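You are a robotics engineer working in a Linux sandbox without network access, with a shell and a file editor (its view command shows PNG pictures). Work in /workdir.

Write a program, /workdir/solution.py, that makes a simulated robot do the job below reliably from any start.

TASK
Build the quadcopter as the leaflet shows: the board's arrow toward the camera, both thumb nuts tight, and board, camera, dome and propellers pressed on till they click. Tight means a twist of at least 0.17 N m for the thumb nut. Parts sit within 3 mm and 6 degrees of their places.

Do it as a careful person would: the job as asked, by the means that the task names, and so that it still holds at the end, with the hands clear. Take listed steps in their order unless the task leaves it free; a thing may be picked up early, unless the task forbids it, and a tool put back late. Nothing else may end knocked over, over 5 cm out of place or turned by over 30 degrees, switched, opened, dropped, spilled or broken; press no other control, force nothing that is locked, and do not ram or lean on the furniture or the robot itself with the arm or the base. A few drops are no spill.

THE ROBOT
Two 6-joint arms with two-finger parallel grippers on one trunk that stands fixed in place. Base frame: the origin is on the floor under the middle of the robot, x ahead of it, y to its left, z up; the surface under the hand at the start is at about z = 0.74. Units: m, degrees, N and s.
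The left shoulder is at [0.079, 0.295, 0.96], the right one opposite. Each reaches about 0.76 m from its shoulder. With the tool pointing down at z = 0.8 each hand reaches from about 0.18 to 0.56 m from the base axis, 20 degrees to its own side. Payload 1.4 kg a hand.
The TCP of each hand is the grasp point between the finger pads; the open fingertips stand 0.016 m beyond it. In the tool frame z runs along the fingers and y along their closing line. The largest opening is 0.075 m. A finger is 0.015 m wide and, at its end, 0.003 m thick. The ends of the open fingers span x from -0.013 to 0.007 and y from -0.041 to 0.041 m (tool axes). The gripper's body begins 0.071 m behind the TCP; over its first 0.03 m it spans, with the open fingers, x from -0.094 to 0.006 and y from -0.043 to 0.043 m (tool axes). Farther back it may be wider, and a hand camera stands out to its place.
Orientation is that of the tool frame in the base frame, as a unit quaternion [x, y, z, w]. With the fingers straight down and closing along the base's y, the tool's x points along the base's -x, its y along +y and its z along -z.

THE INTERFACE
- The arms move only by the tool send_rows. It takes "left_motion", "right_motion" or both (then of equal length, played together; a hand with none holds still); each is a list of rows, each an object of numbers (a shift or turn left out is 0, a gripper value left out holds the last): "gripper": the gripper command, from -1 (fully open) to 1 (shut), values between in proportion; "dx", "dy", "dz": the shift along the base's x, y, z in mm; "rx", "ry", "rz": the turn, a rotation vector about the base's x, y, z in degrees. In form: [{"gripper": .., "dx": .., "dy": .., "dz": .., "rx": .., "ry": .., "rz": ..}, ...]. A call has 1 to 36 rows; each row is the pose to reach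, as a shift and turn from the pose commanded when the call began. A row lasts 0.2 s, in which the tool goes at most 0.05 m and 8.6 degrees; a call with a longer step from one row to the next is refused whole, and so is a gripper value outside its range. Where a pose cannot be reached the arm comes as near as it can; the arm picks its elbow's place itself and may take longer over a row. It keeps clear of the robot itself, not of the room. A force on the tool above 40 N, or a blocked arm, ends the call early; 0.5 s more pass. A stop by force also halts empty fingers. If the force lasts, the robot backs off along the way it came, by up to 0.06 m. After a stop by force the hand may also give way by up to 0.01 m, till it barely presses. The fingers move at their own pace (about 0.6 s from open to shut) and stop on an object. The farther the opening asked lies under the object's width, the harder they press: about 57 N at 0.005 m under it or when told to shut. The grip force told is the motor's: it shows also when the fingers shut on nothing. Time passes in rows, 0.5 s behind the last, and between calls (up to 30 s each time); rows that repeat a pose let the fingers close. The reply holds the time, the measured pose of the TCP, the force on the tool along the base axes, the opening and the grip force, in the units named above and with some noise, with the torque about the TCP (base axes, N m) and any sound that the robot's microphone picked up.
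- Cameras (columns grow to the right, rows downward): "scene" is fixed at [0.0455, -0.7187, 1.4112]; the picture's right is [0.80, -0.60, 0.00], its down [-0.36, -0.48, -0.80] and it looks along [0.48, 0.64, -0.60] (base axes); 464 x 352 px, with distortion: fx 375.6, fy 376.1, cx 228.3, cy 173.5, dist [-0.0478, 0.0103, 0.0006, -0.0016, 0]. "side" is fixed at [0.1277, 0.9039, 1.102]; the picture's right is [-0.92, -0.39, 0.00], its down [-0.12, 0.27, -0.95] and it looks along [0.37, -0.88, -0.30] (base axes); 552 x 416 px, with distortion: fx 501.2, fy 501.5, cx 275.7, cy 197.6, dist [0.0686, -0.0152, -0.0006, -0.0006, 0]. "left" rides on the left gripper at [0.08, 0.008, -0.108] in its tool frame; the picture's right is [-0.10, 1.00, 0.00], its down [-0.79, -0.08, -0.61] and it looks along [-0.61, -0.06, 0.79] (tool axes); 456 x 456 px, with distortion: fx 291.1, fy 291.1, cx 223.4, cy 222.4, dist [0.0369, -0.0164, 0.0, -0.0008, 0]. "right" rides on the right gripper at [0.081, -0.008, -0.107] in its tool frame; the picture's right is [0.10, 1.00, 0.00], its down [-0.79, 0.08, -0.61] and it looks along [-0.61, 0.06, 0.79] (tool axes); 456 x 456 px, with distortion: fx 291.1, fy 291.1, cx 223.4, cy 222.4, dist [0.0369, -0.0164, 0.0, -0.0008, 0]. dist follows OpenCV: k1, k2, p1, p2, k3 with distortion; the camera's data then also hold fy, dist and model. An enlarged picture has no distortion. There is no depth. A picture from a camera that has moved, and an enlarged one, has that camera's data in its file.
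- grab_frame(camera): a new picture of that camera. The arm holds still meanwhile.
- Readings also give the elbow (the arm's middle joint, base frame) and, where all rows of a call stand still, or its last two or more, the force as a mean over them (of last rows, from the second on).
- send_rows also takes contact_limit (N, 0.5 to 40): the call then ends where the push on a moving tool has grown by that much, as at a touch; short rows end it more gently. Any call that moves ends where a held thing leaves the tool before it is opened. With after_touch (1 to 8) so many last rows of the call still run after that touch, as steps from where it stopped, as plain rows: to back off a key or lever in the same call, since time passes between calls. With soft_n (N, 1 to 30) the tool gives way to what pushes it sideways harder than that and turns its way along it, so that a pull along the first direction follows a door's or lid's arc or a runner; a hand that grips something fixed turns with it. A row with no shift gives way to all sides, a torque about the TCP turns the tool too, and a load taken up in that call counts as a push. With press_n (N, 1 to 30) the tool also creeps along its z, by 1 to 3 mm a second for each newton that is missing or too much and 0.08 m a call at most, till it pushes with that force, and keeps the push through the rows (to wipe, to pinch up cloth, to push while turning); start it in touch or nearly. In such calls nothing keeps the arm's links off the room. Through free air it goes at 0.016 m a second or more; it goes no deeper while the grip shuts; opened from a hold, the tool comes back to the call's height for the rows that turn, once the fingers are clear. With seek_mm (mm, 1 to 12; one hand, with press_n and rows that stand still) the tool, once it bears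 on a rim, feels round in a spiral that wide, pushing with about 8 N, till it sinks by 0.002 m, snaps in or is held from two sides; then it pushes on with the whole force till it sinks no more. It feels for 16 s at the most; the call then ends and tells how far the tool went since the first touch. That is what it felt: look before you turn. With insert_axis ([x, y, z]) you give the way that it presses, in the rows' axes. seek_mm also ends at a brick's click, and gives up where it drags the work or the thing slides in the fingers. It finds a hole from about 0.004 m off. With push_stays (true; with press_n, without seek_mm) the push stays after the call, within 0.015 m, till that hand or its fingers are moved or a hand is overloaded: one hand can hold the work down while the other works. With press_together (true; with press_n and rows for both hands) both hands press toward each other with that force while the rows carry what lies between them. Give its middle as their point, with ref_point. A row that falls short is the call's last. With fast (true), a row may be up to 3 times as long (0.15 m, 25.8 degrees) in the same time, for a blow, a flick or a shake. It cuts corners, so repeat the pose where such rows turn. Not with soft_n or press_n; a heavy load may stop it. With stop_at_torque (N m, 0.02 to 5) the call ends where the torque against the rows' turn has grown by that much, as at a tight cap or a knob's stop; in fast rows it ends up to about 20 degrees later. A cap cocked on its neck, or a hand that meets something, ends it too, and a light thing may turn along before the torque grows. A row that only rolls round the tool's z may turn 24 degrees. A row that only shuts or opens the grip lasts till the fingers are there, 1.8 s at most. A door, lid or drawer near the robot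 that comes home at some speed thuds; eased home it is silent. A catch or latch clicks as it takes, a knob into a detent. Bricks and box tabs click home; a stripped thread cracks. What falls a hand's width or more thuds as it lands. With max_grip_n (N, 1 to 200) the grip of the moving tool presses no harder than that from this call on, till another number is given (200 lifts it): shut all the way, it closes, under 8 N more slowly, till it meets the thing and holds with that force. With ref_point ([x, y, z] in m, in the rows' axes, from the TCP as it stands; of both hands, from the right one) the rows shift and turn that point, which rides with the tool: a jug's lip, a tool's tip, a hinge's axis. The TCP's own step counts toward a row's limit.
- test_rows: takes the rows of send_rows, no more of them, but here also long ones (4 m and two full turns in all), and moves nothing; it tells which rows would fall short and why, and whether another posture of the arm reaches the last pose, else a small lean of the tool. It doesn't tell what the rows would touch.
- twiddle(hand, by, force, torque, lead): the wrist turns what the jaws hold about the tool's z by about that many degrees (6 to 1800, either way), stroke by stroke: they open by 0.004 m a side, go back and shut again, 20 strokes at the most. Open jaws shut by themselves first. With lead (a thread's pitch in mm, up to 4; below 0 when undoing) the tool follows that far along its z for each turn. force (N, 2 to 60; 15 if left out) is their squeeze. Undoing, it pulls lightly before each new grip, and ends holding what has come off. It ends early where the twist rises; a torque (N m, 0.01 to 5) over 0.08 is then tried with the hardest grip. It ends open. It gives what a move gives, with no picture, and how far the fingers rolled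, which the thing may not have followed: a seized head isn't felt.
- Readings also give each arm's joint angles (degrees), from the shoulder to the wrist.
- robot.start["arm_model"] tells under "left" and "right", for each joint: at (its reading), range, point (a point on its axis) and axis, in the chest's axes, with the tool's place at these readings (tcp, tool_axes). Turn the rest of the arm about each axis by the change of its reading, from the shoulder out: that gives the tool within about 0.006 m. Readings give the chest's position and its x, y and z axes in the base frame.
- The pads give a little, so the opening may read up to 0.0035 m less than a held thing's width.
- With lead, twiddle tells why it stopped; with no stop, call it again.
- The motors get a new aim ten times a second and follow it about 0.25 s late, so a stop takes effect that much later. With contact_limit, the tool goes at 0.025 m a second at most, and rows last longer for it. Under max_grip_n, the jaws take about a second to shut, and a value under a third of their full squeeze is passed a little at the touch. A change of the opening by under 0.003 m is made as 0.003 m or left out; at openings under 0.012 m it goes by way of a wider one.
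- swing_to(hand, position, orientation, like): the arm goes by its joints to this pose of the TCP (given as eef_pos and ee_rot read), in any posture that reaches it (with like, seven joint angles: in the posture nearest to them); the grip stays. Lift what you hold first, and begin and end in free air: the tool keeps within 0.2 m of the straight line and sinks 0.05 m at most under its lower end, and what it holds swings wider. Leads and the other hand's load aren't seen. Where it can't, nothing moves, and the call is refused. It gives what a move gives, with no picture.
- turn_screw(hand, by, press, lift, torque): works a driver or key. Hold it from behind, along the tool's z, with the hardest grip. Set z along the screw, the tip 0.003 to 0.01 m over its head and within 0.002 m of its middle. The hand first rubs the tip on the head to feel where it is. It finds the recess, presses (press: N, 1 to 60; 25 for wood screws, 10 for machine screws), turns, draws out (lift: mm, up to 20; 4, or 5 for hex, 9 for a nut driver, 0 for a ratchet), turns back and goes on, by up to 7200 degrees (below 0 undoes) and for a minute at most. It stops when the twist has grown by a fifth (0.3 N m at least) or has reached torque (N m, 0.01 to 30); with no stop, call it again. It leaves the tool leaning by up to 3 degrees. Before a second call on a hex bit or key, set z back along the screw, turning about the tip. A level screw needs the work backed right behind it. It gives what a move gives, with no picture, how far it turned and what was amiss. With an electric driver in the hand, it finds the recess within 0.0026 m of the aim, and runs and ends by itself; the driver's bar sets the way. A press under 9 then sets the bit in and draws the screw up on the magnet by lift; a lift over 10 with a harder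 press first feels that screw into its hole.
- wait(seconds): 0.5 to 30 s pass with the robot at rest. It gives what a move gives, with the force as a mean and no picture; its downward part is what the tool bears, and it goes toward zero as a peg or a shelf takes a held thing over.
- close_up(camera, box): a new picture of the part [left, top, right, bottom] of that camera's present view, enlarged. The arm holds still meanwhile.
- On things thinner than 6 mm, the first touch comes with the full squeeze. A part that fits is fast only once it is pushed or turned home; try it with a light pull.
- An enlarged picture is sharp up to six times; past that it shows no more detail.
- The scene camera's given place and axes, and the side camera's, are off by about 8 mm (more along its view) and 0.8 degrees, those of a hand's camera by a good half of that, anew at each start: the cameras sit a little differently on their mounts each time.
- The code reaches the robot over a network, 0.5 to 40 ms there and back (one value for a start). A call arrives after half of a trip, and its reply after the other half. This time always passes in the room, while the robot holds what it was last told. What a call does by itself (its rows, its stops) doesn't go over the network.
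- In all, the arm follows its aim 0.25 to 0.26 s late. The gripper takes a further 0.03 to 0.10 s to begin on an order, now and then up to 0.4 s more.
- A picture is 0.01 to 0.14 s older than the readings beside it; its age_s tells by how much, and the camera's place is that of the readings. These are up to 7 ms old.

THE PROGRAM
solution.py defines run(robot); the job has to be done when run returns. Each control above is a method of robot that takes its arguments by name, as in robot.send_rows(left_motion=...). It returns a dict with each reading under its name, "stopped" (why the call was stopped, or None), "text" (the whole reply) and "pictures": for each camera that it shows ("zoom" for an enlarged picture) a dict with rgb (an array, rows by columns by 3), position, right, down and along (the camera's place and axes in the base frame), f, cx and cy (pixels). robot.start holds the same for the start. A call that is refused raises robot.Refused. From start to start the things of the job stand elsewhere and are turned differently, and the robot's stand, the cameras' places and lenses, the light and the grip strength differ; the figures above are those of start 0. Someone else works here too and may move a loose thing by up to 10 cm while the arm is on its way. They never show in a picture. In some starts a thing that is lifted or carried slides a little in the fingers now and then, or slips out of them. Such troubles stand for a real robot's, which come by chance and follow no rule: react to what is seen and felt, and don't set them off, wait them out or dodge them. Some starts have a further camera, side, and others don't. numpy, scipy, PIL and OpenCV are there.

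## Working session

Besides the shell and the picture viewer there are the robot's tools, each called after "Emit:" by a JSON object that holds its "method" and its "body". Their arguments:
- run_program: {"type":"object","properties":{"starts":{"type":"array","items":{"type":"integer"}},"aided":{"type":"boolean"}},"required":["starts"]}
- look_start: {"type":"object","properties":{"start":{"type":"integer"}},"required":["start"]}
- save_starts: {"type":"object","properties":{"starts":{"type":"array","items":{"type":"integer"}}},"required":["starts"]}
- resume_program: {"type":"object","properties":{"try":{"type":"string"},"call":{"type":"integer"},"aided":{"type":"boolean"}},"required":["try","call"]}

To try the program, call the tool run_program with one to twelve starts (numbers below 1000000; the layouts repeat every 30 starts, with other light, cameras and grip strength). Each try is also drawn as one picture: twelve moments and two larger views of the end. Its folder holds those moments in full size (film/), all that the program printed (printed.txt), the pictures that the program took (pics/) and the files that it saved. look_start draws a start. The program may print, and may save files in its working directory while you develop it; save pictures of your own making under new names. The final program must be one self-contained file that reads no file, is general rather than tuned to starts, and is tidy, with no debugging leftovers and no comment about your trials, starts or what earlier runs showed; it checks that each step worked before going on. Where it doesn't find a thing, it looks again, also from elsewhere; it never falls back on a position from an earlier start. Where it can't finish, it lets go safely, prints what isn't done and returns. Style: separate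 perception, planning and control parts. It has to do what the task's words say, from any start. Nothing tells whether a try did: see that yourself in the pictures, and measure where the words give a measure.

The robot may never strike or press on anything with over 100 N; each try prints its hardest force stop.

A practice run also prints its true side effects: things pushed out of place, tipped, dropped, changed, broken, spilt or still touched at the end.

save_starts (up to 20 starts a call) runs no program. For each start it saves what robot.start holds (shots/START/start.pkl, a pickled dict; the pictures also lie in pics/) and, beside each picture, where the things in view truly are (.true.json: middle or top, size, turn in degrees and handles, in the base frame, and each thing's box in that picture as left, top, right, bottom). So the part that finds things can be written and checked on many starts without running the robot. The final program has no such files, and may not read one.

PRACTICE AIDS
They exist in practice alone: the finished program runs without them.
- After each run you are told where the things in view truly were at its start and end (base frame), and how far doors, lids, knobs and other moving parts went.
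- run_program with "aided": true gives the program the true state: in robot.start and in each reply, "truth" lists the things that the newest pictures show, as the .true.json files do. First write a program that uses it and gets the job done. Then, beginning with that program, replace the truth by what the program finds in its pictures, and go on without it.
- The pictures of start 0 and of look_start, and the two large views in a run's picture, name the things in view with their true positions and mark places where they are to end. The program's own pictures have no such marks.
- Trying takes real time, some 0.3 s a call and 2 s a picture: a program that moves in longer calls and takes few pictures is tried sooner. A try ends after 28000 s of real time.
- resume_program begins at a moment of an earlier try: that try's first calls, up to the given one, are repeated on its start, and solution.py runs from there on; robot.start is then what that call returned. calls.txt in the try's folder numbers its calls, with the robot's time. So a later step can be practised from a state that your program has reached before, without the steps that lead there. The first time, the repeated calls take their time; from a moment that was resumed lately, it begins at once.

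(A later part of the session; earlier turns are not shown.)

```bash
cd /workdir; cat src/j_job.py
```

```text
# ======================================================================================
# Control: moving over the table, searching, and moving parts about
# ======================================================================================

# Where a hand looks from (x, y to its own side, z, heading to its own side, tilt); the first is where it rests.
STATIONS = [(0.27, 0.42, 0.97, 15, 0), (0.28, 0.12, 0.97, -15, 0), (0.46, 0.16, 0.94, -15, 8),
            (0.47, 0.4, 0.94, 10, 8), (0.33, 0.2, 0.93, -95, 0), (0.56, 0.28, 0.93, 0, 22), (0.55, 0.1, 0.93, -20, 25),
            (0.4, 0.3, 0.95, 0, 0)]
# The height over the table above which nothing of the kit stands.
CARRY = 0.085


class Setback(Exception):
    """A step went wrong; it may be tried again."""


def alike(a, b, distance):
    """Whether two poses lie within a distance of each other, and less than an eighth of a turn apart."""
    return length((a - b)[:3, 3]) < distance and length(turn_of(a[:3, :3].T @ b[:3, :3])) < 45 * DEG


def station(hand, index):
    """The pose of a station, drawn in as far as the arm's reach asks."""
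    x, y, z, heading, tilt = STATIONS[index]
    poses = [aimed((x - back, y * hand.side, z), heading * hand.side, tilt) for back in np.arange(0, 0.08, 0.01)]
    return next((T for T in poses if hand.gauge.margin(T) > 8), max(poses, key=hand.gauge.margin))


class Handler:
    """Brings the hands to places, looks for parts, picks them up and sets them down."""

    def __init__(self, robot):
        self.hands = [Hand(robot, name) for name in HANDS]
        self.scene, self.planner = Scene(self.hands), None

    def other(self, hand):
        return self.hands[1] if hand is self.hands[0] else self.hands[0]

    @staticmethod
    def lowest(hand, T):
        """The height over the table of the lowest point of the gripper or of what it holds, with the tool at T."""
        load = [] if hand.held is None else [apply(hand.held.local, hand.held.model.corners)]
        return apply(T, np.vstack([GRIPPER_POINTS + GRIPPER_SLIDES * hand.opening, *load]))[:, 2].min() - TABLE

    def above(self, hand, T, height=CARRY):
        return raised(T, max(0.0, height - self.lowest(hand, T)))

    @staticmethod
    def go(hand, goal, **options):
        if not hand.line(goal, **options):
            raise Setback(f'the {hand.name} hand was stopped')

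    def go_exactly(self, hand, goal):
        """Goes slowly to a pose, and makes up for what the hand then falls short of it or overshoots."""
        aim = goal
        for attempt in range(5):
            self.go(hand, aim, step=0.012, free=attempt == 0)
            miss = goal[:3, 3] - hand.T[:3, 3]
            log('take error', twist_of(inv(goal) @ hand.T) / U)
            if length(miss) < 2.3 * MM:
                return
            aim = pose(None, np.clip(0.6 * miss, -3 * MM, 3 * MM)) @ aim
        if length(miss) > 5 * MM:
            raise Setback(f'something is in the way of the {hand.name} hand')

    def rise(self, hand):
        if self.lowest(hand, hand.T) < CARRY - 0.01:
            self.go(hand, self.above(hand, hand.T), free=False)

    def travel(self, hand, goal, opening=None):
        """Rises, if need be, and goes over everything to a pose; empty fingers go to an opening on the way."""
        self.rise(hand)
        hand.get_in_step()
        path = [self.above(hand, T) for T in hand.sweep(self.above(hand, goal))]
        if not hand.follow(path, opening=None if hand.held else opening):
            raise Setback(f'the {hand.name} hand was stopped on its way')

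    def rest(self, hand):
        if length(hand.T[:2, 3] - station(hand, 0)[:2, 3]) > 0.03:
            self.travel(hand, station(hand, 0), WIDE)

    def look_from(self, hand, T):
        self.rest(self.other(hand))
        self.travel(hand, T, WIDE)
        self.scene.look(hand)

    def survey(self):
        """Calibrates both cameras and looks over the table."""
        for hand in self.hands:
            self.rest(self.other(hand))
            for index in (2, 7, 3):
                self.travel(hand, station(hand, index), WIDE)
                if self.scene.calibrate(hand):
                    break
            for index in (2, 6, 1, 4, 0, 3, 5):
                self.look_from(hand, station(hand, index))
        for part in self.scene.parts:
            if part.state == 'unseen':
                self.search(part)
        self.scene.map_table()
        self.planner = Planner(self.scene)

    def viewpoints(self, spot):
        """Hands and their poses that show a spot from various sides."""
        for swing, hand in itertools.product((0, 50, -50), sorted(self.hands, key=lambda h: -h.side * spot[1])):
            heading = math.degrees(math.atan2(*(spot - hand.linkage.foot)[1::-1])) + swing
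            poses = (aimed(spot, heading, tilt) @ place(0.022, 0, -0.175) for tilt in range(0, 50, 10))
            yield from itertools.islice(((hand, T) for T in poses if hand.gauge.margin(T) > 6), 1)

    def search(self, part):
        """Looks for a missing part where it seemed to show, where it was last, and then everywhere."""
        def missing():
            return len(self.scene.those('unseen', part.kind, part.colour))

        before, visited = missing(), []
        views = [] if part.local is None else list(itertools.islice(self.viewpoints(part.middle), 3))
        views += [(hand, station(hand, index)) for hand in self.hands for index in (2, 6, 5, 3, 7, 1, 4, 0)]
        while views and missing() >= before:
            spot = self.scene.hint(part, visited)
            if spot is not None and len(visited) < 6:
                visited.append(spot)
                views[:0] = itertools.islice(self.viewpoints(spot), 2)
            hand, T = views.pop(0)
            self.look_from(hand, T)
            if missing() >= before and part.state == 'unseen' and part.local is not None:
                self.scene.find_askew(hand, part)
        part.sought = missing() >= before

    def approach(self, move, opening):
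        """Comes down to a part, looking again on the way."""
        hand, part, planned = move.hand, move.part, move.part.T
        self.rest(self.other(hand))
        self.travel(hand, planned @ move.tool, opening)
        self.scene.look(hand)
        if part.root.state != 'unseen':
            self.scene.inspect(hand, part)
        if part.root.state == 'unseen':
            raise Setback(f'the {part} is not where it was')
        if not alike(part.T, planned, 0.012) or not self.planner.can_take(move):
            raise Setback(f'the {part} does not lie as planned')
        top = apply(part.T, part.model.corners)[:, 2].max() - TABLE
        self.go(hand, self.above(hand, part.T @ move.tool, top + 0.008))
        if not self.scene.inspect(hand, part) or not alike(part.T, planned, 0.03):
            raise Setback(f'the {part} is not where it was')
        self.go_exactly(hand, part.T @ move.tool)

    def rake(self, move):
        """Draws a part nearer with the shut fingertips, and looks whether it came along."""
        hand, part = move.hand, move.part
        self.approach(move, 0)
        before, start = part.T, raised(part.T @ move.tool, -3 * MM)
        part.state, part.local = 'unseen', move.goal
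        self.go(hand, start, free=False)
        self.go(hand, pose(None, move.stroke) @ start, step=0.005, free=False)
        self.go(hand, pose(None, -0.005 * unit(move.stroke)) @ raised(hand.T, 0.012), free=False)
        self.search(part)
        log('RAKED', part, part.state, before[:2, 3] * 100, yaw_of(before), part.T[:2, 3] * 100, yaw_of(part.T), move.goal[:2, 3] * 100, yaw_of(move.goal))
        if length(part.T[:3, 3] - before[:3, 3]) < 8 * MM:
            raise Setback(f'the {part} did not come along')

    def grip(self, move):
        """Shuts the fingers on a part, and checks by their opening that they have it."""
        hand, part = move.hand, move.part
        self.approach(move, move.width + 2 * TAKE_GAP)
        hand.set_opening(0)
        log('gripped', part, hand.opening / MM, move.width / MM)
        if not -0.005 < hand.opening - move.width < 0.003:
            hand.set_opening(move.width + 2 * TAKE_GAP)
            self.scene.belief.doubt(part.root, 5, 5)
            raise Setback(f'the fingers missed the {part}')

    def take(self, move):
        hand, part = move.hand, move.part
        self.grip(move)
        local = inv(hand.T) @ part.T
        local[1, 3] -= (local @ move.tool)[1, 3]
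        part.state, part.parent, part.local = 'held', hand, local
        hand.held, hand.taken, hand.width, hand.balks = part, local, hand.opening, 0
        self.go(hand, self.above(hand, hand.T))
        self.check_held(hand)

    def check_held(self, hand, target=None):
        """Sees how the part lies in the fingers, and where the target is."""
        if not hand.holding or not self.scene.inspect_held(hand):
            raise Setback(f'the {hand.held} is not held as it should be')
        if target is not None and not self.scene.inspect_target(hand, target):
            raise Setback(f'the {target} is not where it was')

    def let_go(self, hand, parent=None):
        part, T = hand.held, hand.held.T
        hand.set_opening(hand.opening + 2 * LEAVE_GAP + 2 * MM)
        hand.held, part.parent, part.state = None, parent, 'mounted' if parent else 'loose'
        part.local = place(*T[:2, 3], TABLE, yaw_of(T)) if parent is None else inv(parent.T) @ T
        self.scene.belief.forget(part, 2, 3)

    def bring(self, move, goal):
        """Carries the held part over a goal, and checks that there still is room."""
        hand = move.hand
        self.rest(self.other(hand))
        self.planner.can_leave(move, goal())
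        self.travel(hand, goal() @ move.tool)
        self.scene.look(hand)
        self.check_held(hand)
        if self.scene.hub.state == 'unseen' or not self.planner.can_leave(move, goal()):
            raise Setback(f'there is no room for the {move.part}')

    def set_down(self, move):
        hand = move.hand
        self.bring(move, lambda: move.goal)
        T = move.goal @ move.tool
        self.go(hand, raised(T, 0.01 - self.lowest(hand, T)))
        self.check_held(hand)
        self.go(hand, raised(T, -0.001 - self.lowest(hand, T)), step=0.005, free=False)
        log('DOWN', self.lowest(hand, hand.T) / MM)
        if self.lowest(hand, hand.T) > 6 * MM:
            raise Setback(f'something lies under the {move.part}')
        self.let_go(hand)
        if tilt_of(move.goal) > 20:
            move.part.state, move.part.local = 'unseen', move.goal
        if abs(hand.T[2, 1]) > 0.5:
            # One finger is under the part, and has to be drawn out first.
            self.go(hand, hand.T @ place(z=-0.03), free=False)
        self.rise(hand)
        self.scene.look(hand)


# ======================================================================================
# Control: building
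# ======================================================================================

# The twist beyond that of the running nut at which it counts as tight (N m); the margin is for the reading's noise.
TIGHT = 0.25
# The pushes that are tried in turn until a part clicks (N).
PUSHES, SHOVE = (15, 23, 30), 33
# The height over its seat down to which a nut is run before it is made tight.
NEARLY_DOWN = 2 * MM
# The weights with which the frame is held on the table while a nut is run down, and while it is made tight (N).
BEARINGS = (12, 22)
# How far a motor may stand aside before its arm is set straight, and before that counts as a fault.
STRAIGHT, CROOKED = 1 * MM, 2.7 * MM
MOST_STEPS, MOST_SETBACKS, MOST_CHECKS = 180, 30, 4


def on_nut(nut, heading):
    """The tool pose for turning a nut on its stud."""
    return aimed(nut.T[:3, 3] + (0, 0, 21.5 * MM), heading) @ place(2 * MM)


class Builder(Handler):
    """Fills the leaflet's seats in their order."""

    def __init__(self, robot):
        super().__init__(robot)
        self.steps = leaflet(self.scene.hub)
        self.arms = next(step for step in self.steps if step[0].kind == 'arm')
        self.running, self.checks = {hand: [0.08] for hand in self.hands}, collections.Counter()
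        # What may end a step early: one of its checks, a refused call, or a computation with too little to go on.
        self.troubles = (Setback, robot.Refused, ValueError, cv2.error)

    def mount(self, move):
        """Puts the held part into its seat, clicks it home if it is of that kind, and checks it there."""
        hand, part, seat = move.hand, move.part, move.seat
        seat.turn_like(move.goal)
        self.bring(move, lambda: seat.T)
        hand.clicked = False
        try:
            self.fit_in(hand, seat)
        except self.troubles:
            # A part that has clicked, or has slipped out over its seat, is looked for there.
            if hand.holding and not hand.clicked:
                raise
        self.let_go(hand, seat.parent)
        seat.part, seat.done = part, hand.clicked if part.kind in CLICKING else part.kind != 'nut'
        part.local = raised(seat.local, 0 if seat.done else seat.rest)
        self.scene.belief.forget(part, 0.7, 1.5)
        self.scene.belief.doubt(self.scene.hub, 1, 1)
        self.go(hand, raised(hand.T, 0.035), free=False)
        self.verify(hand, seat)

    def fit_in(self, hand, seat):
        """Sets the held part into its fit; if it is to click there and does not, it is lifted and set in anew."""
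        for again in (False, True):
            if again:
                self.travel(hand, seat.T @ inv(hand.held.local))
                self.scene.belief.doubt(self.scene.hub, 1.5, 1)
            self.check_held(hand, seat.parent)
            self.lower(hand, seat, seat.entry + 0.02)
            self.scene.look(hand)
            self.check_held(hand, seat.parent)
            self.insert(hand, seat)
            if seat.kind not in CLICKING or self.press_home(hand, seat, again):
                return
        hand.balks += 2
        raise Setback(f'the {hand.held} does not click')

    def lower(self, hand, seat, height, step=0.02, free=True, aside=(0, 0)):
        """Brings the held part to a height over its seat, and a little aside; gives the height that it reached."""
        self.go(hand, pose(None, (*aside, height)) @ seat.T @ inv(hand.held.local), step=step, free=free)
        return hand.held.T[2, 3] - seat.T[2, 3]

    def insert(self, hand, seat):
        """Lets the held part down into its fit with light touches.

        Whenever it meets a rim it tries anew, allowing for how far it has landed off so far, and in a widening spiral.
        """
        part, height, inside, misses = hand.held, seat.entry, seat.rest + 1.6 * MM, []
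        for attempt in range(24):
            radius, angle = 0.08 * attempt * MM, 2.4 * attempt
            aside = radius * np.array([math.cos(angle), math.sin(angle)]) - np.sum(misses, axis=0) / (attempt + 0.7)
            height = self.lower(hand, seat, height + 4 * MM, 0.01, attempt == 0, aside)
< truncated lines 311-327 >
....lower(hand, seat, height + 12 * MM, free=False)
        hand.balks += 2
        raise Setback(f'the {part} does not go in')

    def press_home(self, hand, seat, hardest=True):
        """Pushes ever harder; true once it has clicked. The hub is held down for the camera, which overhangs."""
        holder = self.other(hand) if seat.kind == 'camera' else None
        if holder:
            self.hold_down(holder)
            holder.press(4)
        for force in PUSHES:
            if not hand.clicked:
                hand.press(force)
                log('PRESS', force, hand.clicked, hand.reply[hand.name + '_force'], twist_of(inv(seat.T) @ hand.held.T) / U if hand.held else '')
        hand.ease()
        if hardest and not hand.clicked:
            hand.shove(SHOVE)
            log('SHOVE', hand.clicked, twist_of(inv(seat.T) @ hand.held.T) / U if hand.held else '')
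        if holder:
            holder.ease()
            self.go(holder, raised(holder.T @ place(z=-0.09), 0.02), free=False)
        return hand.clicked

    def push_home(self, seat):
        """Pushes on a part that lies in its seat without having clicked, this time with the shut fingertips."""
        part, move = seat.part, self.planner.pushing(seat.part)
        if move is None:
            raise Setback(f'the {part} cannot be pushed')
        hand = move.hand
        self.rest(self.other(hand))
        self.travel(hand, part.T @ move.tool, 0)
        for height in (0.02, 0.003):
            self.scene.look(hand)
            if part.root.state == 'unseen' or not self.scene.inspect(hand, part.root):
                raise Setback(f'the {part} is not where it was')
            self.go(hand, raised(part.T @ move.tool, height), step=0.012)
        hand.clicked = False
        seat.done = self.press_home(hand, seat)
        self.go(hand, raised(hand.T, 0.035), free=False)
        hand.set_opening(WIDE)
        if not seat.done:
            self.scene.look(hand)
            self.unseat(seat, self.scene.misfit(hand, part, seat.local))
        part.local = seat.local

    def unseat(self, seat, off):
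        """Gives up a part that lies off its seat by a twist, or is not seen there, so that it is fetched anew."""
        part = seat.part
        part.local, part.dropped = seat.T if off is None else seat.T @ twist(off), True
        part.state, part.parent, seat.part, seat.done = 'unseen' if off is None else 'loose', None, None, False
        self.scene.belief.forget(part, 3, 3)
        raise Setback(f'the {part} is not home in its seat')

    def hold_down(self, hand, spot=None):
        """Sets the shut fingertips on a spot of the hub, from which they can hold it down."""
        hub, local = self.scene.hub, holding_down(hand, spot)
        self.travel(hand, raised(hub.T @ local @ place(z=-0.09), 0.02), 0)
        self.scene.look(hand)
        self.go(hand, raised(hub.T @ local @ place(z=-0.015), 0.015))
        self.scene.look(hand)
        self.go(hand, raised(hub.T @ local, 0.003), step=0.01)
        if length((hand.T - hub.T @ local)[:3, 3]) > 0.012:
            raise Setback('the hub cannot be held down')
        log('HOLD', twist_of(inv(hub.T @ local) @ hand.T) / U)

    def verify(self, hand, seat):
        """Looks whether a part is in its seat; if it is not, it counts as loose or as missing again."""
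        part, hub, views = seat.part, self.scene.hub, self.viewpoints(seat.T[:3, 3])
        self.scene.look(hand)
        off = self.scene.misfit(hand, part, seat.local)
        for hand, T in itertools.islice(views, 2):
            if off is None or not seat.is_filled(off):
                self.scene.belief.doubt(hub, 3, 3)
                self.look_from(hand, T)
                off = self.scene.misfit(hand, part, seat.local)
        if hub.state != 'unseen' and (off is None or not (seat.is_filled(off) or seat.kind in CLICKING and seat.done)):
            self.unseat(seat, off)

    def fasten(self, seats):
        """Takes the nuts a step on: both are run nearly down, then each is made tight with its arms straight."""
        seat = max(seats, key=lambda seat: seat.off[2])
        if seat.off[2] > NEARLY_DOWN:
            self.turn_nut(seat, BEARINGS[0], NEARLY_DOWN)
        else:
            self.square_arms(seat)
            self.turn_nut(seat, BEARINGS[1])
            self.check_arms(self.hands[1])

    def turn_nut(self, seat, bearing, until=-np.inf):
        """Turns a nut, stroke by stroke, down to a height or tight, while the other hand bears on the other nut."""
        nut, hub = seat.part, self.scene.hub
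        hand = self.hands[0] if seat.T[1, 3] > hub.T[1, 3] else self.hands[1]
        holder, twin = self.other(hand), next(part for part in self.scene.those('mounted', 'nut') if part is not nut)
        headings = [heading for heading in range(180, -181, -5) if hand.gauge.margin(on_nut(nut, heading)) > 3]
        if len(headings) < 10:
            raise Setback('the nut is out of reach')
        self.rest(hand)
        self.hold_down(holder, apply(twin.local, (0, 0, 21 * MM)))
        self.go(holder, raised(holder.T, -0.004), free=False)
        holder.bear_down(bearing)
        log('BEAR', (holder.T - hub.T @ holding_down(holder, apply(twin.local, (0, 0, 21 * MM))))[:3, 3] / MM, holder.reply[holder.name + '_force'])
        self.travel(hand, on_nut(nut, headings[0]), NUT_OPENING)
        self.scene.belief.doubt(hub, 1.5, 1)
        self.scene.look(hand)
        self.go_exactly(hand, raised(on_nut(nut, headings[0]), 0.025))
        for _ in range(18):
            self.scene.belief.doubt(hub, 1, 0.7)
            self.scene.look(hand)
            off = self.scene.misfit(hand, nut, seat.local)
            if off is None or not seat.is_filled(off):
                break
            nut.local = raised(seat.local, max(off[2], 0))
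            log('FRAME', off[2] / MM, hub.T[:2, 3] / MM, yaw_of(hub.T), 'holder', (holder.T - hub.T @ holding_down(holder, apply(twin.local, (0, 0, 21 * MM))))[:3, 3] / MM, hand.reply[holder.name + '_force'], truth_asides())
            if off[2] < until:
                break
            if self.stroke(hand, nut, headings[0], headings[-1], off[2]):
                seat.done = bool(off[2] < NEARLY_DOWN)
                break
        if seat.done:
            nut.local = seat.local
        self.go(hand, raised(hand.T, 0.035), free=False)
        self.rise(holder)
        self.scene.belief.doubt(hub, 3, 2)
        self.verify(hand, seat)
        if not seat.done and seat.off[2] > until:
            raise Setback('the nut is not tight')

    def stroke(self, hand, nut, first, last, height):
        """Turns a nut that is at a height over its seat from one heading toward another; true once it is tight."""
        def swing(start, end, free):
            headings = np.linspace(start, end, math.ceil(abs(end - start) / 8) + 1)[1:]
            if not hand.follow([on_nut(nut, heading) for heading in headings], free=free):
                raise Setback('the hand was stopped on the nut')

        if length(hand.T[:3, 3] - on_nut(nut, first)[:3, 3]) > 2 * MM:
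            self.go_exactly(hand, on_nut(nut, first))
        hand.set_opening(0)
        heading, running, excess = first, np.median(self.running[hand]), [0, 0, 0]
        while heading > last and np.mean(excess[-3:]) < TIGHT:
            step = 110 if height > 2.5 * MM else 8 if max(excess[-2:]) > 0.1 or heading == first else 24
            swing(heading, max(heading - step, last), False)
            heading = max(heading - step, last)
            if hand.opening < 0.02:
                raise Setback('the nut slipped out of the fingers')
            excess.append(hand.torque - running)
            if height > 1.5 * MM:
                self.running[hand].append(hand.torque)
            log('TURN', heading, running, excess[-1], hand.opening / MM, twist_of(inv(on_nut(nut, heading)) @ hand.T) / U)
        hand.set_opening(NUT_OPENING)
        if np.mean(excess[-3:]) >= TIGHT:
            return True
        swing(heading, first, True)
        return False

    def check_arms(self, hand):
        """Looks at the whole frame past the shut fingers, to see how its arms stand."""
        hub = self.scene.hub
        self.rest(self.other(hand))
        self.travel(hand, hub.T @ aimed((0, -0.04, 0.15), 90), 0)
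        self.scene.look(hand)
        if hub.state == 'unseen' or not self.scene.inspect_arms(hand):
            raise Setback('the arms cannot be made out')
        log('ARMS', hand.name, yaw_of(hub.T), np.array([seat.off[1] for seat in self.arms]) / MM, truth_asides())

    def square_arms(self, nut_seat):
        """Sets straight the two arms beside a nut, which can swivel on their pins until that nut clamps them."""
        while self.checks[nut_seat] < MOST_CHECKS:
            self.checks[nut_seat] += 1
            self.check_arms(self.hands[self.checks[nut_seat] % 2])
            crooked = [seat for seat in self.arms
                       if seat.local[0, 3] * nut_seat.local[0, 3] > 0 and abs(seat.off[1]) > STRAIGHT]
            if not crooked:
                return
            for seat in crooked:
                self.straighten(seat)

    def straighten(self, seat):
        """Swivels an arm back: the open fingers are centred on the place for its motor, and shut for a moment."""
        arm, move = seat.part, self.planner.centring(seat.part)
        if move is None:
            raise Setback(f'the {arm} cannot be set straight')
        hand, opening, misses = move.hand, move.width + 2 * TAKE_GAP, []
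        self.approach(move, opening)
        for attempt in range(6):
            allowance = sum(misses) / (attempt + 1)
            self.go(hand, seat.T @ move.tool @ place(y=-allowance), step=0.005, free=False)
            self.scene.inspect(hand, arm)
            miss = (inv(seat.T @ move.tool) @ hand.T)[1, 3]
            log('CENTRE', hand.name, arm, seat.off[1] / MM, twist_of(inv(seat.T @ move.tool) @ hand.T) / U)
            if abs(miss) < 0.5 * MM:
                break
            misses.append(miss + allowance)
        hand.set_opening(0)
        log('SHUT', hand.opening / MM, twist_of(inv(seat.T @ move.tool) @ hand.T) / U)
        hand.set_opening(opening)
        arm.local = seat.local
        self.scene.belief.forget(arm, 1.5, 1.5)
        self.scene.belief.doubt(self.scene.hub, 1, 1)
        self.rise(hand)

    def carry_out(self, move):
        """Makes a move; it stays among the planner's failures unless it comes to its end."""
        self.planner.failures.append(move)
        if move.stroke is not None:
            self.rake(move)
        else:
            if not move.hand.held:
                self.take(move)
            self.mount(move) if move.seat else self.set_down(move)
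        self.planner.failures.pop()

    def left_to_do(self):
        return [[seat for seat in step if not seat.done] for step in self.steps if not all(s.done for s in step)]

    def advance(self):
        """Does the next thing that the job needs."""
        scene, planner, seats = self.scene, self.planner, self.left_to_do()[0]
        carrier = next((hand for hand in self.hands if hand.held), None)
        wanted = [part for part in scene.those('unseen') if not part.sought or part is scene.hub
                  or any(str(seat) == str(part) and not scene.those('loose', seat.kind, seat.colour) for seat in seats)]
        placed = [seat for seat in seats if seat.part]
        if wanted and (not carrier or wanted[0] is scene.hub):
            self.search(wanted[0])
            if wanted[0].sought:
                raise Setback(f'the {wanted[0]} is not to be found')
        elif placed and seats[0].kind in CLICKING and not carrier:
            self.push_home(placed[0])
        elif placed == seats and not carrier:
            self.fasten(seats)
        else:
            seats = [seat for seat in seats if seat not in placed] or seats
            move = planner.onward(carrier, seats) if carrier else planner.next_move(seats)
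            if move is None:
                for part in scene.those('loose', seats[0].kind):
                    part.state = 'unseen'
                raise Setback(f'no way is found to go on with the {seats[0]}')
            log('MOVE', move.part, move.hand.name, move.cost, 'tilt', 180 - tilt_of(move.tool), move.part.T[:2, 3] * 100, move.goal[:2, 3] * 100, yaw_of(move.goal), 'seat' if move.seat else 'aside')
            self.carry_out(move)

    def recover(self):
        """Frees both hands from what they press on or hold still, and notes whether a part was lost."""
        for hand in self.hands:
            hand.ease()
            if hand.held and not hand.holding:
                part, hand.held = hand.held, None
                part.local, part.parent, part.state, part.dropped = place(*part.T[:2, 3], TABLE), None, 'unseen', True
            elif hand.gripping and not hand.held:
                hand.set_opening(hand.opening + 2 * LEAVE_GAP)
        for hand in self.hands:
            if self.lowest(hand, hand.T) < CARRY - 0.01:
                hand.line(self.above(hand, hand.T), free=False)
        self.scene.belief.doubt(self.scene.hub, 3, 3)

    def put_away(self, hand):
        """Lays down what a hand still holds, on a free place or else gently on what is below it."""
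        try:
            move = self.planner.aside(hand.held)
            if move:
                self.set_down(move)
        except Setback:
            self.recover()
        if hand.held:
            hand.line(raised(hand.T, -self.lowest(hand, hand.T) - 0.003), free=False, contact_limit=8)
            self.let_go(hand)

    def build(self):
        """Goes on, and recovers from setbacks, until the job is done or there have been too many of them."""
        setbacks, shaken = 0, False
        for _ in range(MOST_STEPS):
            if not self.left_to_do() or setbacks >= MOST_SETBACKS:
                return
            try:
                if shaken:
                    shaken = False
                    self.recover()
                self.advance() if self.planner else self.survey()
            except self.troubles as trouble:
                print(f'Setback: {trouble}.')
                log('SETBACK', trouble)
                setbacks, shaken = setbacks + 1, True
            checkpoint(self, shaken)

    def finish(self):
        """Lets go of everything, takes the hands clear, and tells what is not done."""
        with contextlib.suppress(*self.troubles):
            self.recover()
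        for hand in self.hands:
            with contextlib.suppress(*self.troubles):
                if hand.held:
                    self.put_away(hand)
                self.rest(hand)
        for seat in sum(self.left_to_do(), []):
            print(f'Not done: the {seat}.')
        for seat in self.arms:
            if seat.done and abs(seat.off[1]) > CROOKED:
                print(f'Not straight: the motor of a {seat} stands {abs(seat.off[1]) / MM:.1f} mm aside.')
```

```bash
cd /workdir; sed -n 1,330p src/h_plan.py
```

```text
# ======================================================================================
# Planning: grips, room for the gripper, and places on the table
# ======================================================================================

# How high over its seat a part first meets its fit, and how high it rests until it is fastened (mm).
FITS = {'camera': (4.5, 1.5), 'board': (4.5, 1.3), 'arm': (11, 0), 'plate': (18.3, 0.5), 'nut': (14.3, 6),
        'guard': (19.5, 0), 'prop': (8, 1.5), 'battery': (13, 0), 'dome': (7, 1.5)}
CLICKING = ('camera', 'board', 'prop', 'dome')


class Seat:
    """A place that the leaflet shows for a part: a pose on the hub, or on the part in another seat."""

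    def __init__(self, base, kind, colour, x=0.0, y=0.0, z=0.0, yaw=0.0):
        self.base, self.kind, self.colour = base, kind, colour
        self.local = place(yaw=yaw) @ place(x * MM, y * MM, z * MM)
        self.entry, self.rest = np.array(FITS[kind]) * MM
        self.part, self.done = None, False

    def __str__(self):
        return f'{self.colour} {self.kind}'

    @property
    def parent(self):
        return self.base.part if isinstance(self.base, Seat) else self.base

    @property
    def T(self):
        return self.parent.T @ self.local

    @property
    def off(self):
        """How far its part is believed to lie off it, along its own axes."""
        return (inv(self.local) @ self.part.local)[:3, 3]

    def poses(self):
        """All poses of a part that fill this seat."""
        return [self.T @ place(yaw=yaw) for yaw in range(0, 360, PERIODS.get(self.kind, 360) or 30)]

    def turn_like(self, goal):
        """Of the poses that fill this seat, settles on the one that is turned most like a goal."""
        self.local = inv(self.parent.T) @ min(self.poses(), key=lambda T: abs(wrap(yaw_of(inv(T) @ goal))))

    def is_filled(self, off):
        """Whether a part that lies off this seat by a twist is in it, fastened or not."""
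        turned = abs(off[5]) if PERIODS.get(self.kind, 360) and self.kind != 'prop' else 0
        return (length(off[:2]) < 2.5 * MM and off[2] < 2 * MM + (0 if self.done else self.rest)
                and max(length(off[3:5]), turned) < 5 * DEG)


def leaflet(hub):
    """The seats, step by step. The hub's camera is toward its -y, and the board's arrow toward the board's -y."""
    arms = {yaw: Seat(hub, 'arm', colour, REACH, yaw=yaw) for yaw, colour in ARM_COLOURS.items()}
    plate = Seat(hub, 'plate', 'black', 0, 0, BEAM)
    return [[Seat(hub, 'camera', 'red', 0, SOCKET_AT, DECK)], [Seat(hub, 'board', 'green', 0, 0, DECK)],
            list(arms.values()),
            [plate],
            [Seat(hub, 'nut', 'purple', side * STUD, 0, PLATE) for side in (-1, 1)],
            [Seat(arm, 'guard', 'yellow', 0, 0, BEAM) for arm in arms.values()],
            [Seat(arm, 'prop', PROP_COLOURS[yaw], 0, 0, MOTOR) for yaw, arm in arms.items()],
            [Seat(plate, 'battery', 'teal', 0, 0, PLATE - BEAM)], [Seat(hub, 'dome', 'white', 0, MAST_AT, MAST)]]


ANY = tuple(range(0, 360, 15))
TILTS = (-10, 0, 8, 16, 24, 32, 40, 48)
# Where a part may be pinched: the middle and the fingertips' height (mm), the width (mm), the headings, and a cost.
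HOLDS = {
    'hub': [((0, MAST_AT, 30), 11.8, ANY, 0)],
    'camera': [((0, 0, 8), 22, (90, 270), 0), ((0, -5.5, 6), 29, (0, 180), 3)],
    'board': [((0, 0, 6.2), 36, (0, 90, 180, 270), 0)],
    'arm': [((-52, 0, 13), 16, (0, 180), 0), ((0, 0, 26.5), 27.9, ANY, 0.5)],
    'plate': [((0, 0, 7), 44.2, (90, 270), 0)],
    'nut': [((0, 0, 9), 24.6, ANY, 0)],
    'guard': [((0, 0, 2.5), 39.2, ANY, 0), ((0, 0, 6.5), 39.2, ANY, 1.5)],
    'prop': [((0, 0, 3), 15, ANY, 0), ((0, 0, 9.8), 15, ANY, 3)],
    'battery': [((0, 0, 15), 36.7, (90, 270), 0)],
    'dome': [((0, 0, 2.5), 34.1, ANY, 0)],
}
# Where a part that lies on its side may also be pinched between its top and its bottom: the middle and the width (mm).
HOLDS_ACROSS = {
    'arm': [((-40, 0, 12.2), 24.4), ((-69, 0, 16.75), 13.5), ((0, -11.5, 21.5), 43), ((0, 11.5, 21.5), 43)],
    'battery': [((x, y, 15), 30) for x in (-13, 13) for y in (-20, 0, 20)], 'camera': [((0, 0, 12), 24)],
    'nut': [((0, 0, 10.5), 21)], 'prop': [((0, 0, 8), 16)], 'dome': [((0, 0, 8), 16)], 'board': [((0, 0, 6), 12)],
}
# The turns of the tool (degrees) with which a part may be set down on an edge, to drop onto its base when let go.
SLANTS = [(0, pitch, 0) for pitch in (0, -6, 6, -12, 12, -20, 20, -30, 30)] + [(-35, 0, 0), (35, 0, 0)]
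PINCH = np.array([1, 0, 10]) * MM
FINGERTIP = np.array([(6.8, 0, 15), (5.1, 0, 16), (-3.3, 0, 16), (-5.4, 0, 15)]) * MM
# The room left beside each finger when taking a part, and when letting it go.
TAKE_GAP, LEAVE_GAP = 6 * MM, 4 * MM
NUT_OPENING = 0.036


def gripper_points():
    """Points along the edges of the shut gripper and of its camera, and how each moves with the opening."""
    camera, rails = box(74, 103, -20, 20, -137, -105, 'black'), box(-94, 7, -52, 52, -71, -58, 'black')
    model = Model([Solid(solid.rings, solid.colour) for solid in gripper_solids(0) + [camera, rails]])
    points, slides = [], []
    for a, b in model.edges[:, :2]:
        solid = np.searchsorted(model.first_corner, a, side='right') - 1
        hull, ends = model.hulls(model.corners)[solid], model.corners[[a, b]]
        finger, count = abs(hull[:, 1].mean()) > 0.5 * MM and np.ptp(hull[:, 1]) < 30 * MM, length(ends[1] - ends[0])
        points.append(np.linspace(*ends, int(count / (4 * MM if ends[0, 2] > -30 * MM else 10 * MM)) + 2))
        slides.append(np.full(len(points[-1]), np.sign(hull[:, 1].mean()) / 2 if finger else 0.0))
    points, slides = np.vstack(points), np.concatenate(slides)
    keep = np.unique(np.c_[np.rint(points / (2 * MM)), slides], axis=0, return_index=True)[1]
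    return points[keep], np.outer(slides[keep], (0, 1, 0))


GRIPPER_POINTS, GRIPPER_SLIDES = gripper_points()


def gripper_cloud(tools, openings):
    """The gripper's points at each of many tool poses."""
    points = GRIPPER_POINTS + GRIPPER_SLIDES * np.reshape(openings, (-1, 1, 1))
    return points @ tools[:, :3, :3].transpose(0, 2, 1) + tools[:, None, :3, 3]


def holding_down(hand, spot=None):
    """The pose on the hub at which a hand's shut fingertips hold it down, leaning out of the other hand's way.

    Unless another spot is given, they stand on the deck, across from the camera's socket.
    """
    spot = np.array([-22 * hand.side, MAST_AT, DECK]) * MM if spot is None else spot
    return pose(rz(90 - 10 * hand.side) @ rx(-47 * hand.side) @ DOWN, spot) @ place(z=-16 * MM)


class Relief:
    """The heights of some bodies on a grid: what is met by anything that comes straight down."""

    def __init__(self, bodies, corner, size, cell, floor):
        self.corner, self.cell = np.array(corner[:2]), cell
        self.heights = np.full([int(s / cell) for s in size], floor, np.float32)
        hulls = [hull for model, T in bodies for hull in model.hulls(apply(T, model.corners))]
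        for hull in sorted(hulls, key=lambda h: h[:, 2].max()):
            cells = np.rint((hull[:, :2] - self.corner)[:, ::-1] / cell * 16).astype(np.int32)
            cv2.fillConvexPoly(self.heights, cv2.convexHull(cells), float(hull[:, 2].max()), shift=4)

    @classmethod
    def of_table(cls, bodies):
        return cls(bodies, GRID[0, 0], np.array(GRID.shape[:2]) * CELL + 1e-6, CELL / 2, TABLE - 3 * MM)

    def grown(self, by):
        wider = copy.copy(self)
        wider.heights = cv2.dilate(self.heights, disc(round(by / self.cell)))
        return wider

    def under(self, points):
        cells = np.rint((points[..., :2] - self.corner) / self.cell).astype(int)
        return self.heights[tuple(np.clip(cells[..., k], 0, self.heights.shape[k] - 1) for k in (0, 1))]

    def clearance(self, clouds):
        return (clouds[..., 2] - self.under(clouds)).min(axis=-1)


def steepness(tools):
    """The whole degrees by which each tool points away from straight down."""
    return np.rint(np.degrees(np.arccos(np.clip(-tools[:, 2, 2], -1, 1))))


def upright_holds(kind):
    """Tool poses on a part that stands upright, with their widths and costs."""
    for (point, width, headings, cost), tilt in itertools.product(HOLDS[kind], TILTS):
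        for heading in headings:
            R = aimed((0, 0, 0), heading, tilt)[:3, :3]
            offset = np.r_[(R @ PINCH)[:2], (FINGERTIP @ R[2]).min()]
            yield pose(R, np.array(point) * MM - offset), width * MM, cost + (tilt < 0)


def fallen_holds(kind):
    """Tool poses on a part from all round, with their widths and costs."""
    pinches = [(place(*np.add(point, (0, 0, up)) * MM, heading), width, cost)
               for point, width, headings, cost in HOLDS[kind] for heading in headings for up in (4, 8)]
    pinches += [(pose(rx(side), np.array(point) * MM), width, 0)
                for point, width in HOLDS_ACROSS.get(kind, ()) for side in (-90, 90)]
    for (T, width, cost), pitch in itertools.product(pinches, range(0, 360, 10)):
        yield T @ pose(ry(pitch)) @ pose(None, -PINCH), width * MM, cost


class Grips:
    """Ways to hold a part: the tool's poses in its frame on taking it and on leaving it, the widths and the costs."""

    def __init__(self, model, picks, widths, costs, tools=None):
        self.model, self.picks, self.widths, self.costs = model, np.array(picks), np.array(widths), np.array(costs)
        self.tools = self.picks if tools is None else tools

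    @classmethod
    def of_loose(cls, part, holds, lie, least_gap=3 * MM):
        """Those holds at which the open fingers come straight down past the part itself when it lies so."""
        lie, grips = pose(lie[:3, :3]), cls(part.model, *zip(*holds))
        grips = grips.only(steepness(lie @ grips.picks) < 55)
        grips.costs = grips.costs + steepness(lie @ grips.picks) / 12
        own = Relief([(part.model, lie)], (-0.12, -0.12), (0.24, 0.24), 0.5 * MM, -1.0).grown(1.5 * MM)
        return grips.only(np.all([own.clearance(gripper_cloud(lie @ grips.picks, grips.widths + 2 * gap)) > 1 * MM
                                  for gap in (least_gap, TAKE_GAP)], axis=0))

    @classmethod
    def of_held(cls, part):
        return cls(part.model, [inv(part.local)], [part.parent.opening], [0.0])

    def only(self, keep):
        return Grips(self.model, self.picks[keep], self.widths[keep], self.costs[keep], self.tools[keep])

    def slanted(self, lie):
        """These grips at each slant that keeps the gripper over the table while it leaves the part to lie so."""
        lie, n = pose(lie[:3, :3]), len(self.picks)
        grips, floor = self.only(np.tile(np.arange(n), len(SLANTS))), apply(lie, self.model.corners)[:, 2].min()
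        tools = lie @ grips.picks @ np.repeat([pose(turn(np.array(slant) * DEG)) for slant in SLANTS], n, axis=0)
        poses = tools @ np.linalg.inv(grips.picks)
        tools[:, 2, 3] += floor - (poses[:, 2, :3] @ self.model.corners.T).min(axis=1) - poses[:, 2, 3]
        grips.tools = inv(lie) @ tools
        grips.costs = grips.costs + np.repeat(np.linalg.norm(SLANTS, axis=1), n) / 3 + steepness(tools) / 24
        grips = grips.only(steepness(tools) < 65)
        clouds = gripper_cloud(lie @ grips.tools, grips.widths + 2 * LEAVE_GAP)
        return grips.only(clouds[..., 2].min(axis=1) > floor - 3 * MM)


class Room:
    """Rates tool poses by the arm's reach and by how near the gripper comes to things.

    A move that is under way is judged more leniently than one that is being chosen.
    """

    def __init__(self, bodies, unknown, under_way=False):
        self.relief, self.unknown = Relief.of_table(bodies), unknown
        self.margins = [self.relief.grown(by * MM) for by in (2, 6, 10)]
        self.least_gap, self.least_margin = (-0.5 * MM, -2.5) if under_way else (2 * MM, 0)

    def costs(self, hand, tools, openings):
        """The cost of coming straight down to each pose; infinite where that can't be done."""
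        tools, openings = tools.reshape(-1, 4, 4), np.broadcast_to(openings, tools.shape[:-2]).ravel()
        margin = np.minimum(hand.gauge.margin(tools), hand.gauge.margin(raised(tools, 0.07)))
        costs, within = np.full(len(tools), np.inf), np.nonzero(margin > self.least_margin)[0]
        clouds = gripper_cloud(tools[within], openings[within])
        tight = [relief.clearance(clouds) < self.least_gap for relief in self.margins]
        trunk = np.any((clouds[..., 0] < 0.15) & (np.abs(clouds[..., 1]) < 0.2), axis=1)
        unknown = np.mean(clouds[..., 2] < self.unknown.under(clouds), axis=1)
        roll = np.abs(hand.linkage.solve(tools[within])[:, 5])
        costs[within] = np.where(tight[0] | trunk, np.inf, 2.5 * tight[1] + tight[2] + 8 * np.sqrt(unknown)
                                 + 0.15 * np.maximum(12 - margin[within], 0) + (roll / 110) ** 2)
        return costs


class Move:
    """Which hand takes which part with which grip, and the pose that it brings it to.

    A move with a seat mounts the part there; one with a stroke rakes it over the table by that shift of the hand.
    """

    def __init__(self, cost, hand, part, tool, width, goal, stroke=None):
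        self.cost, self.hand, self.part, self.tool, self.width, self.goal = cost, hand, part, tool, width, goal
        self.seat, self.stroke = None, stroke


def footprint(part, lie):
    """Points that cover the outline of a part from above when it lies so."""
    own = Relief([(part.model, lie)], (-0.12, -0.12), (0.24, 0.24), 1 * MM, -1.0)
    return np.unique(np.rint((np.argwhere(own.heights > 0) * own.cell + own.corner) / (4 * MM)), axis=0) * 4 * MM


def hooks(part, toward):
    """Poses at which the shut fingertips stand behind an edge of a part, the spots that they catch, and a cost."""
    own, heading = Relief.of_table([(part.model, part.T)]), math.degrees(math.atan2(-toward[1], -toward[0]))
    own.heights = np.maximum(own.heights, TABLE + 0.5 * MM)
    near, far, fingers = own.grown(2 * MM), own.grown(4 * MM), GRIPPER_POINTS[GRIPPER_POINTS[:, 2] > -40 * MM]
    steps, across = np.arange(-0.08, 0.08, 0.004), np.cross(toward, (0, 0, 1))
    shifts = np.array([pose(None, (x, y, 0)) for x in steps for y in steps])
    for roll, tilt in itertools.product((0, 90, -90), (24, 32, 40, 46, 52, 58)):
        tools = shifts @ aimed(part.middle, heading, tilt) @ place(yaw=roll)
        tools[:, 2, 3] += 1 * MM - far.clearance(fingers @ tools[0, :3, :3].T + tools[:, None, :3, 3])
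        drawn = fingers @ tools[0, :3, :3].T + tools[:, None, :3, 3] + 0.018 * toward
        depths = -np.max([near.clearance(drawn + aside * MM * across) for aside in (-10, -5, 0, 5, 10)], axis=0)
        for k in np.nonzero(depths > 3 * MM)[0]:
            spot = drawn[k, np.argmax(near.under(drawn[k]) - drawn[k, :, 2])]
            yield tools[k], spot, tilt / 12 + 400 * max(8 * MM - depths[k], 0) + 100 * (drawn[k, :, 2].min() - TABLE)


def slide(part, spot, step):
    """The poses that a part takes on the table while a spot of it is drawn along, step by step."""
    T, local, corners = part.T, apply(inv(part.T), spot), part.model.corners[:, :2]
    for count in itertools.count(1):
        lever = T[:2, :2] @ (local[:2] - corners.mean(axis=0))
        yaw = (lever[0] * step[1] - lever[1] * step[0]) / (corners.var(axis=0).sum() + lever @ lever)
        T = place(*(spot + count * step)[:2], TABLE, yaw_of(T) + yaw / DEG) @ place(*-local[:2])
        yield T


# The rough shape of the finished quadcopter.
FINISHED = Model([prism(circle(0, 0, 75), 0, 65, 'grey'),
                  *[prism(circle(REACH, 0, 60), 0, 57, 'grey').turned(yaw) for yaw in ARM_COLOURS]])


class Planner:
    """Chooses the moves that fill the seats, and those that make way for them; it shuns what has failed before."""

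    def __init__(self, scene):
        self.scene, self.site, self.failures = scene, None, []
        self.grips = {kind: Grips.of_loose(part, upright_holds(kind), np.eye(4))
                      for kind, part in {part.kind: part for part in scene.parts}.items()}
        # Wherever the table is not known to be bare, a thing may stand on it.
        self.unknown = Relief([], GRID[0, 0], np.array(GRID.shape[:2]) * CELL + 1e-6, CELL, 0)
        self.unknown.heights[~scene.bare] = TABLE + 0.13

    def room(self, without, under_way=False, more=()):
        """The room among all parts but one, and more bodies."""
        parts = [p for p in self.scene.parts if p.root.state == 'loose' and not (p is without or p.rides_on(without))]
        bodies = [(p.model, p.T) for p in parts] + list(more)
        return Room(bodies, self.unknown, under_way or without.state == 'held')

    def cut_off(self):
        """The loose parts that would be out of the hands' reach behind the finished quadcopter, the nearest first."""
        room, parts = Room([(FINISHED, self.site)], self.unknown), []
        for part in sorted(self.scene.those('loose'), key=lambda part: part.T[0, 3]):
            if part.T[0, 3] > self.site[0, 3] + 0.1 and part.kind != 'hub':
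                if min(costs.min() for costs in self._takes(room, part)[1].values()) > 15:
                    parts.append(part)
        return parts

    def _takes(self, room, part, lie=None):
        """The grips that a part may be held with, to be seated or else to be left in a lie, and each hand's costs."""
        if part.state == 'held':
            grips = Grips.of_held(part) if lie is None else Grips.of_held(part).slanted(lie)
            return grips, {part.parent: grips.costs}
        grips = self.grips[part.kind]
        if part.fallen and lie is not None:
            grips = Grips.of_loose(part, fallen_holds(part.kind), part.T, 5 * MM).slanted(lie)
        return grips, {hand: grips.costs + room.costs(hand, part.T @ grips.picks, grips.widths + 2 * TAKE_GAP)
                       + self._shunned(hand, part, grips.picks) for hand in self.scene.hands}

    def _shunned(self, hand, part, tools):
```

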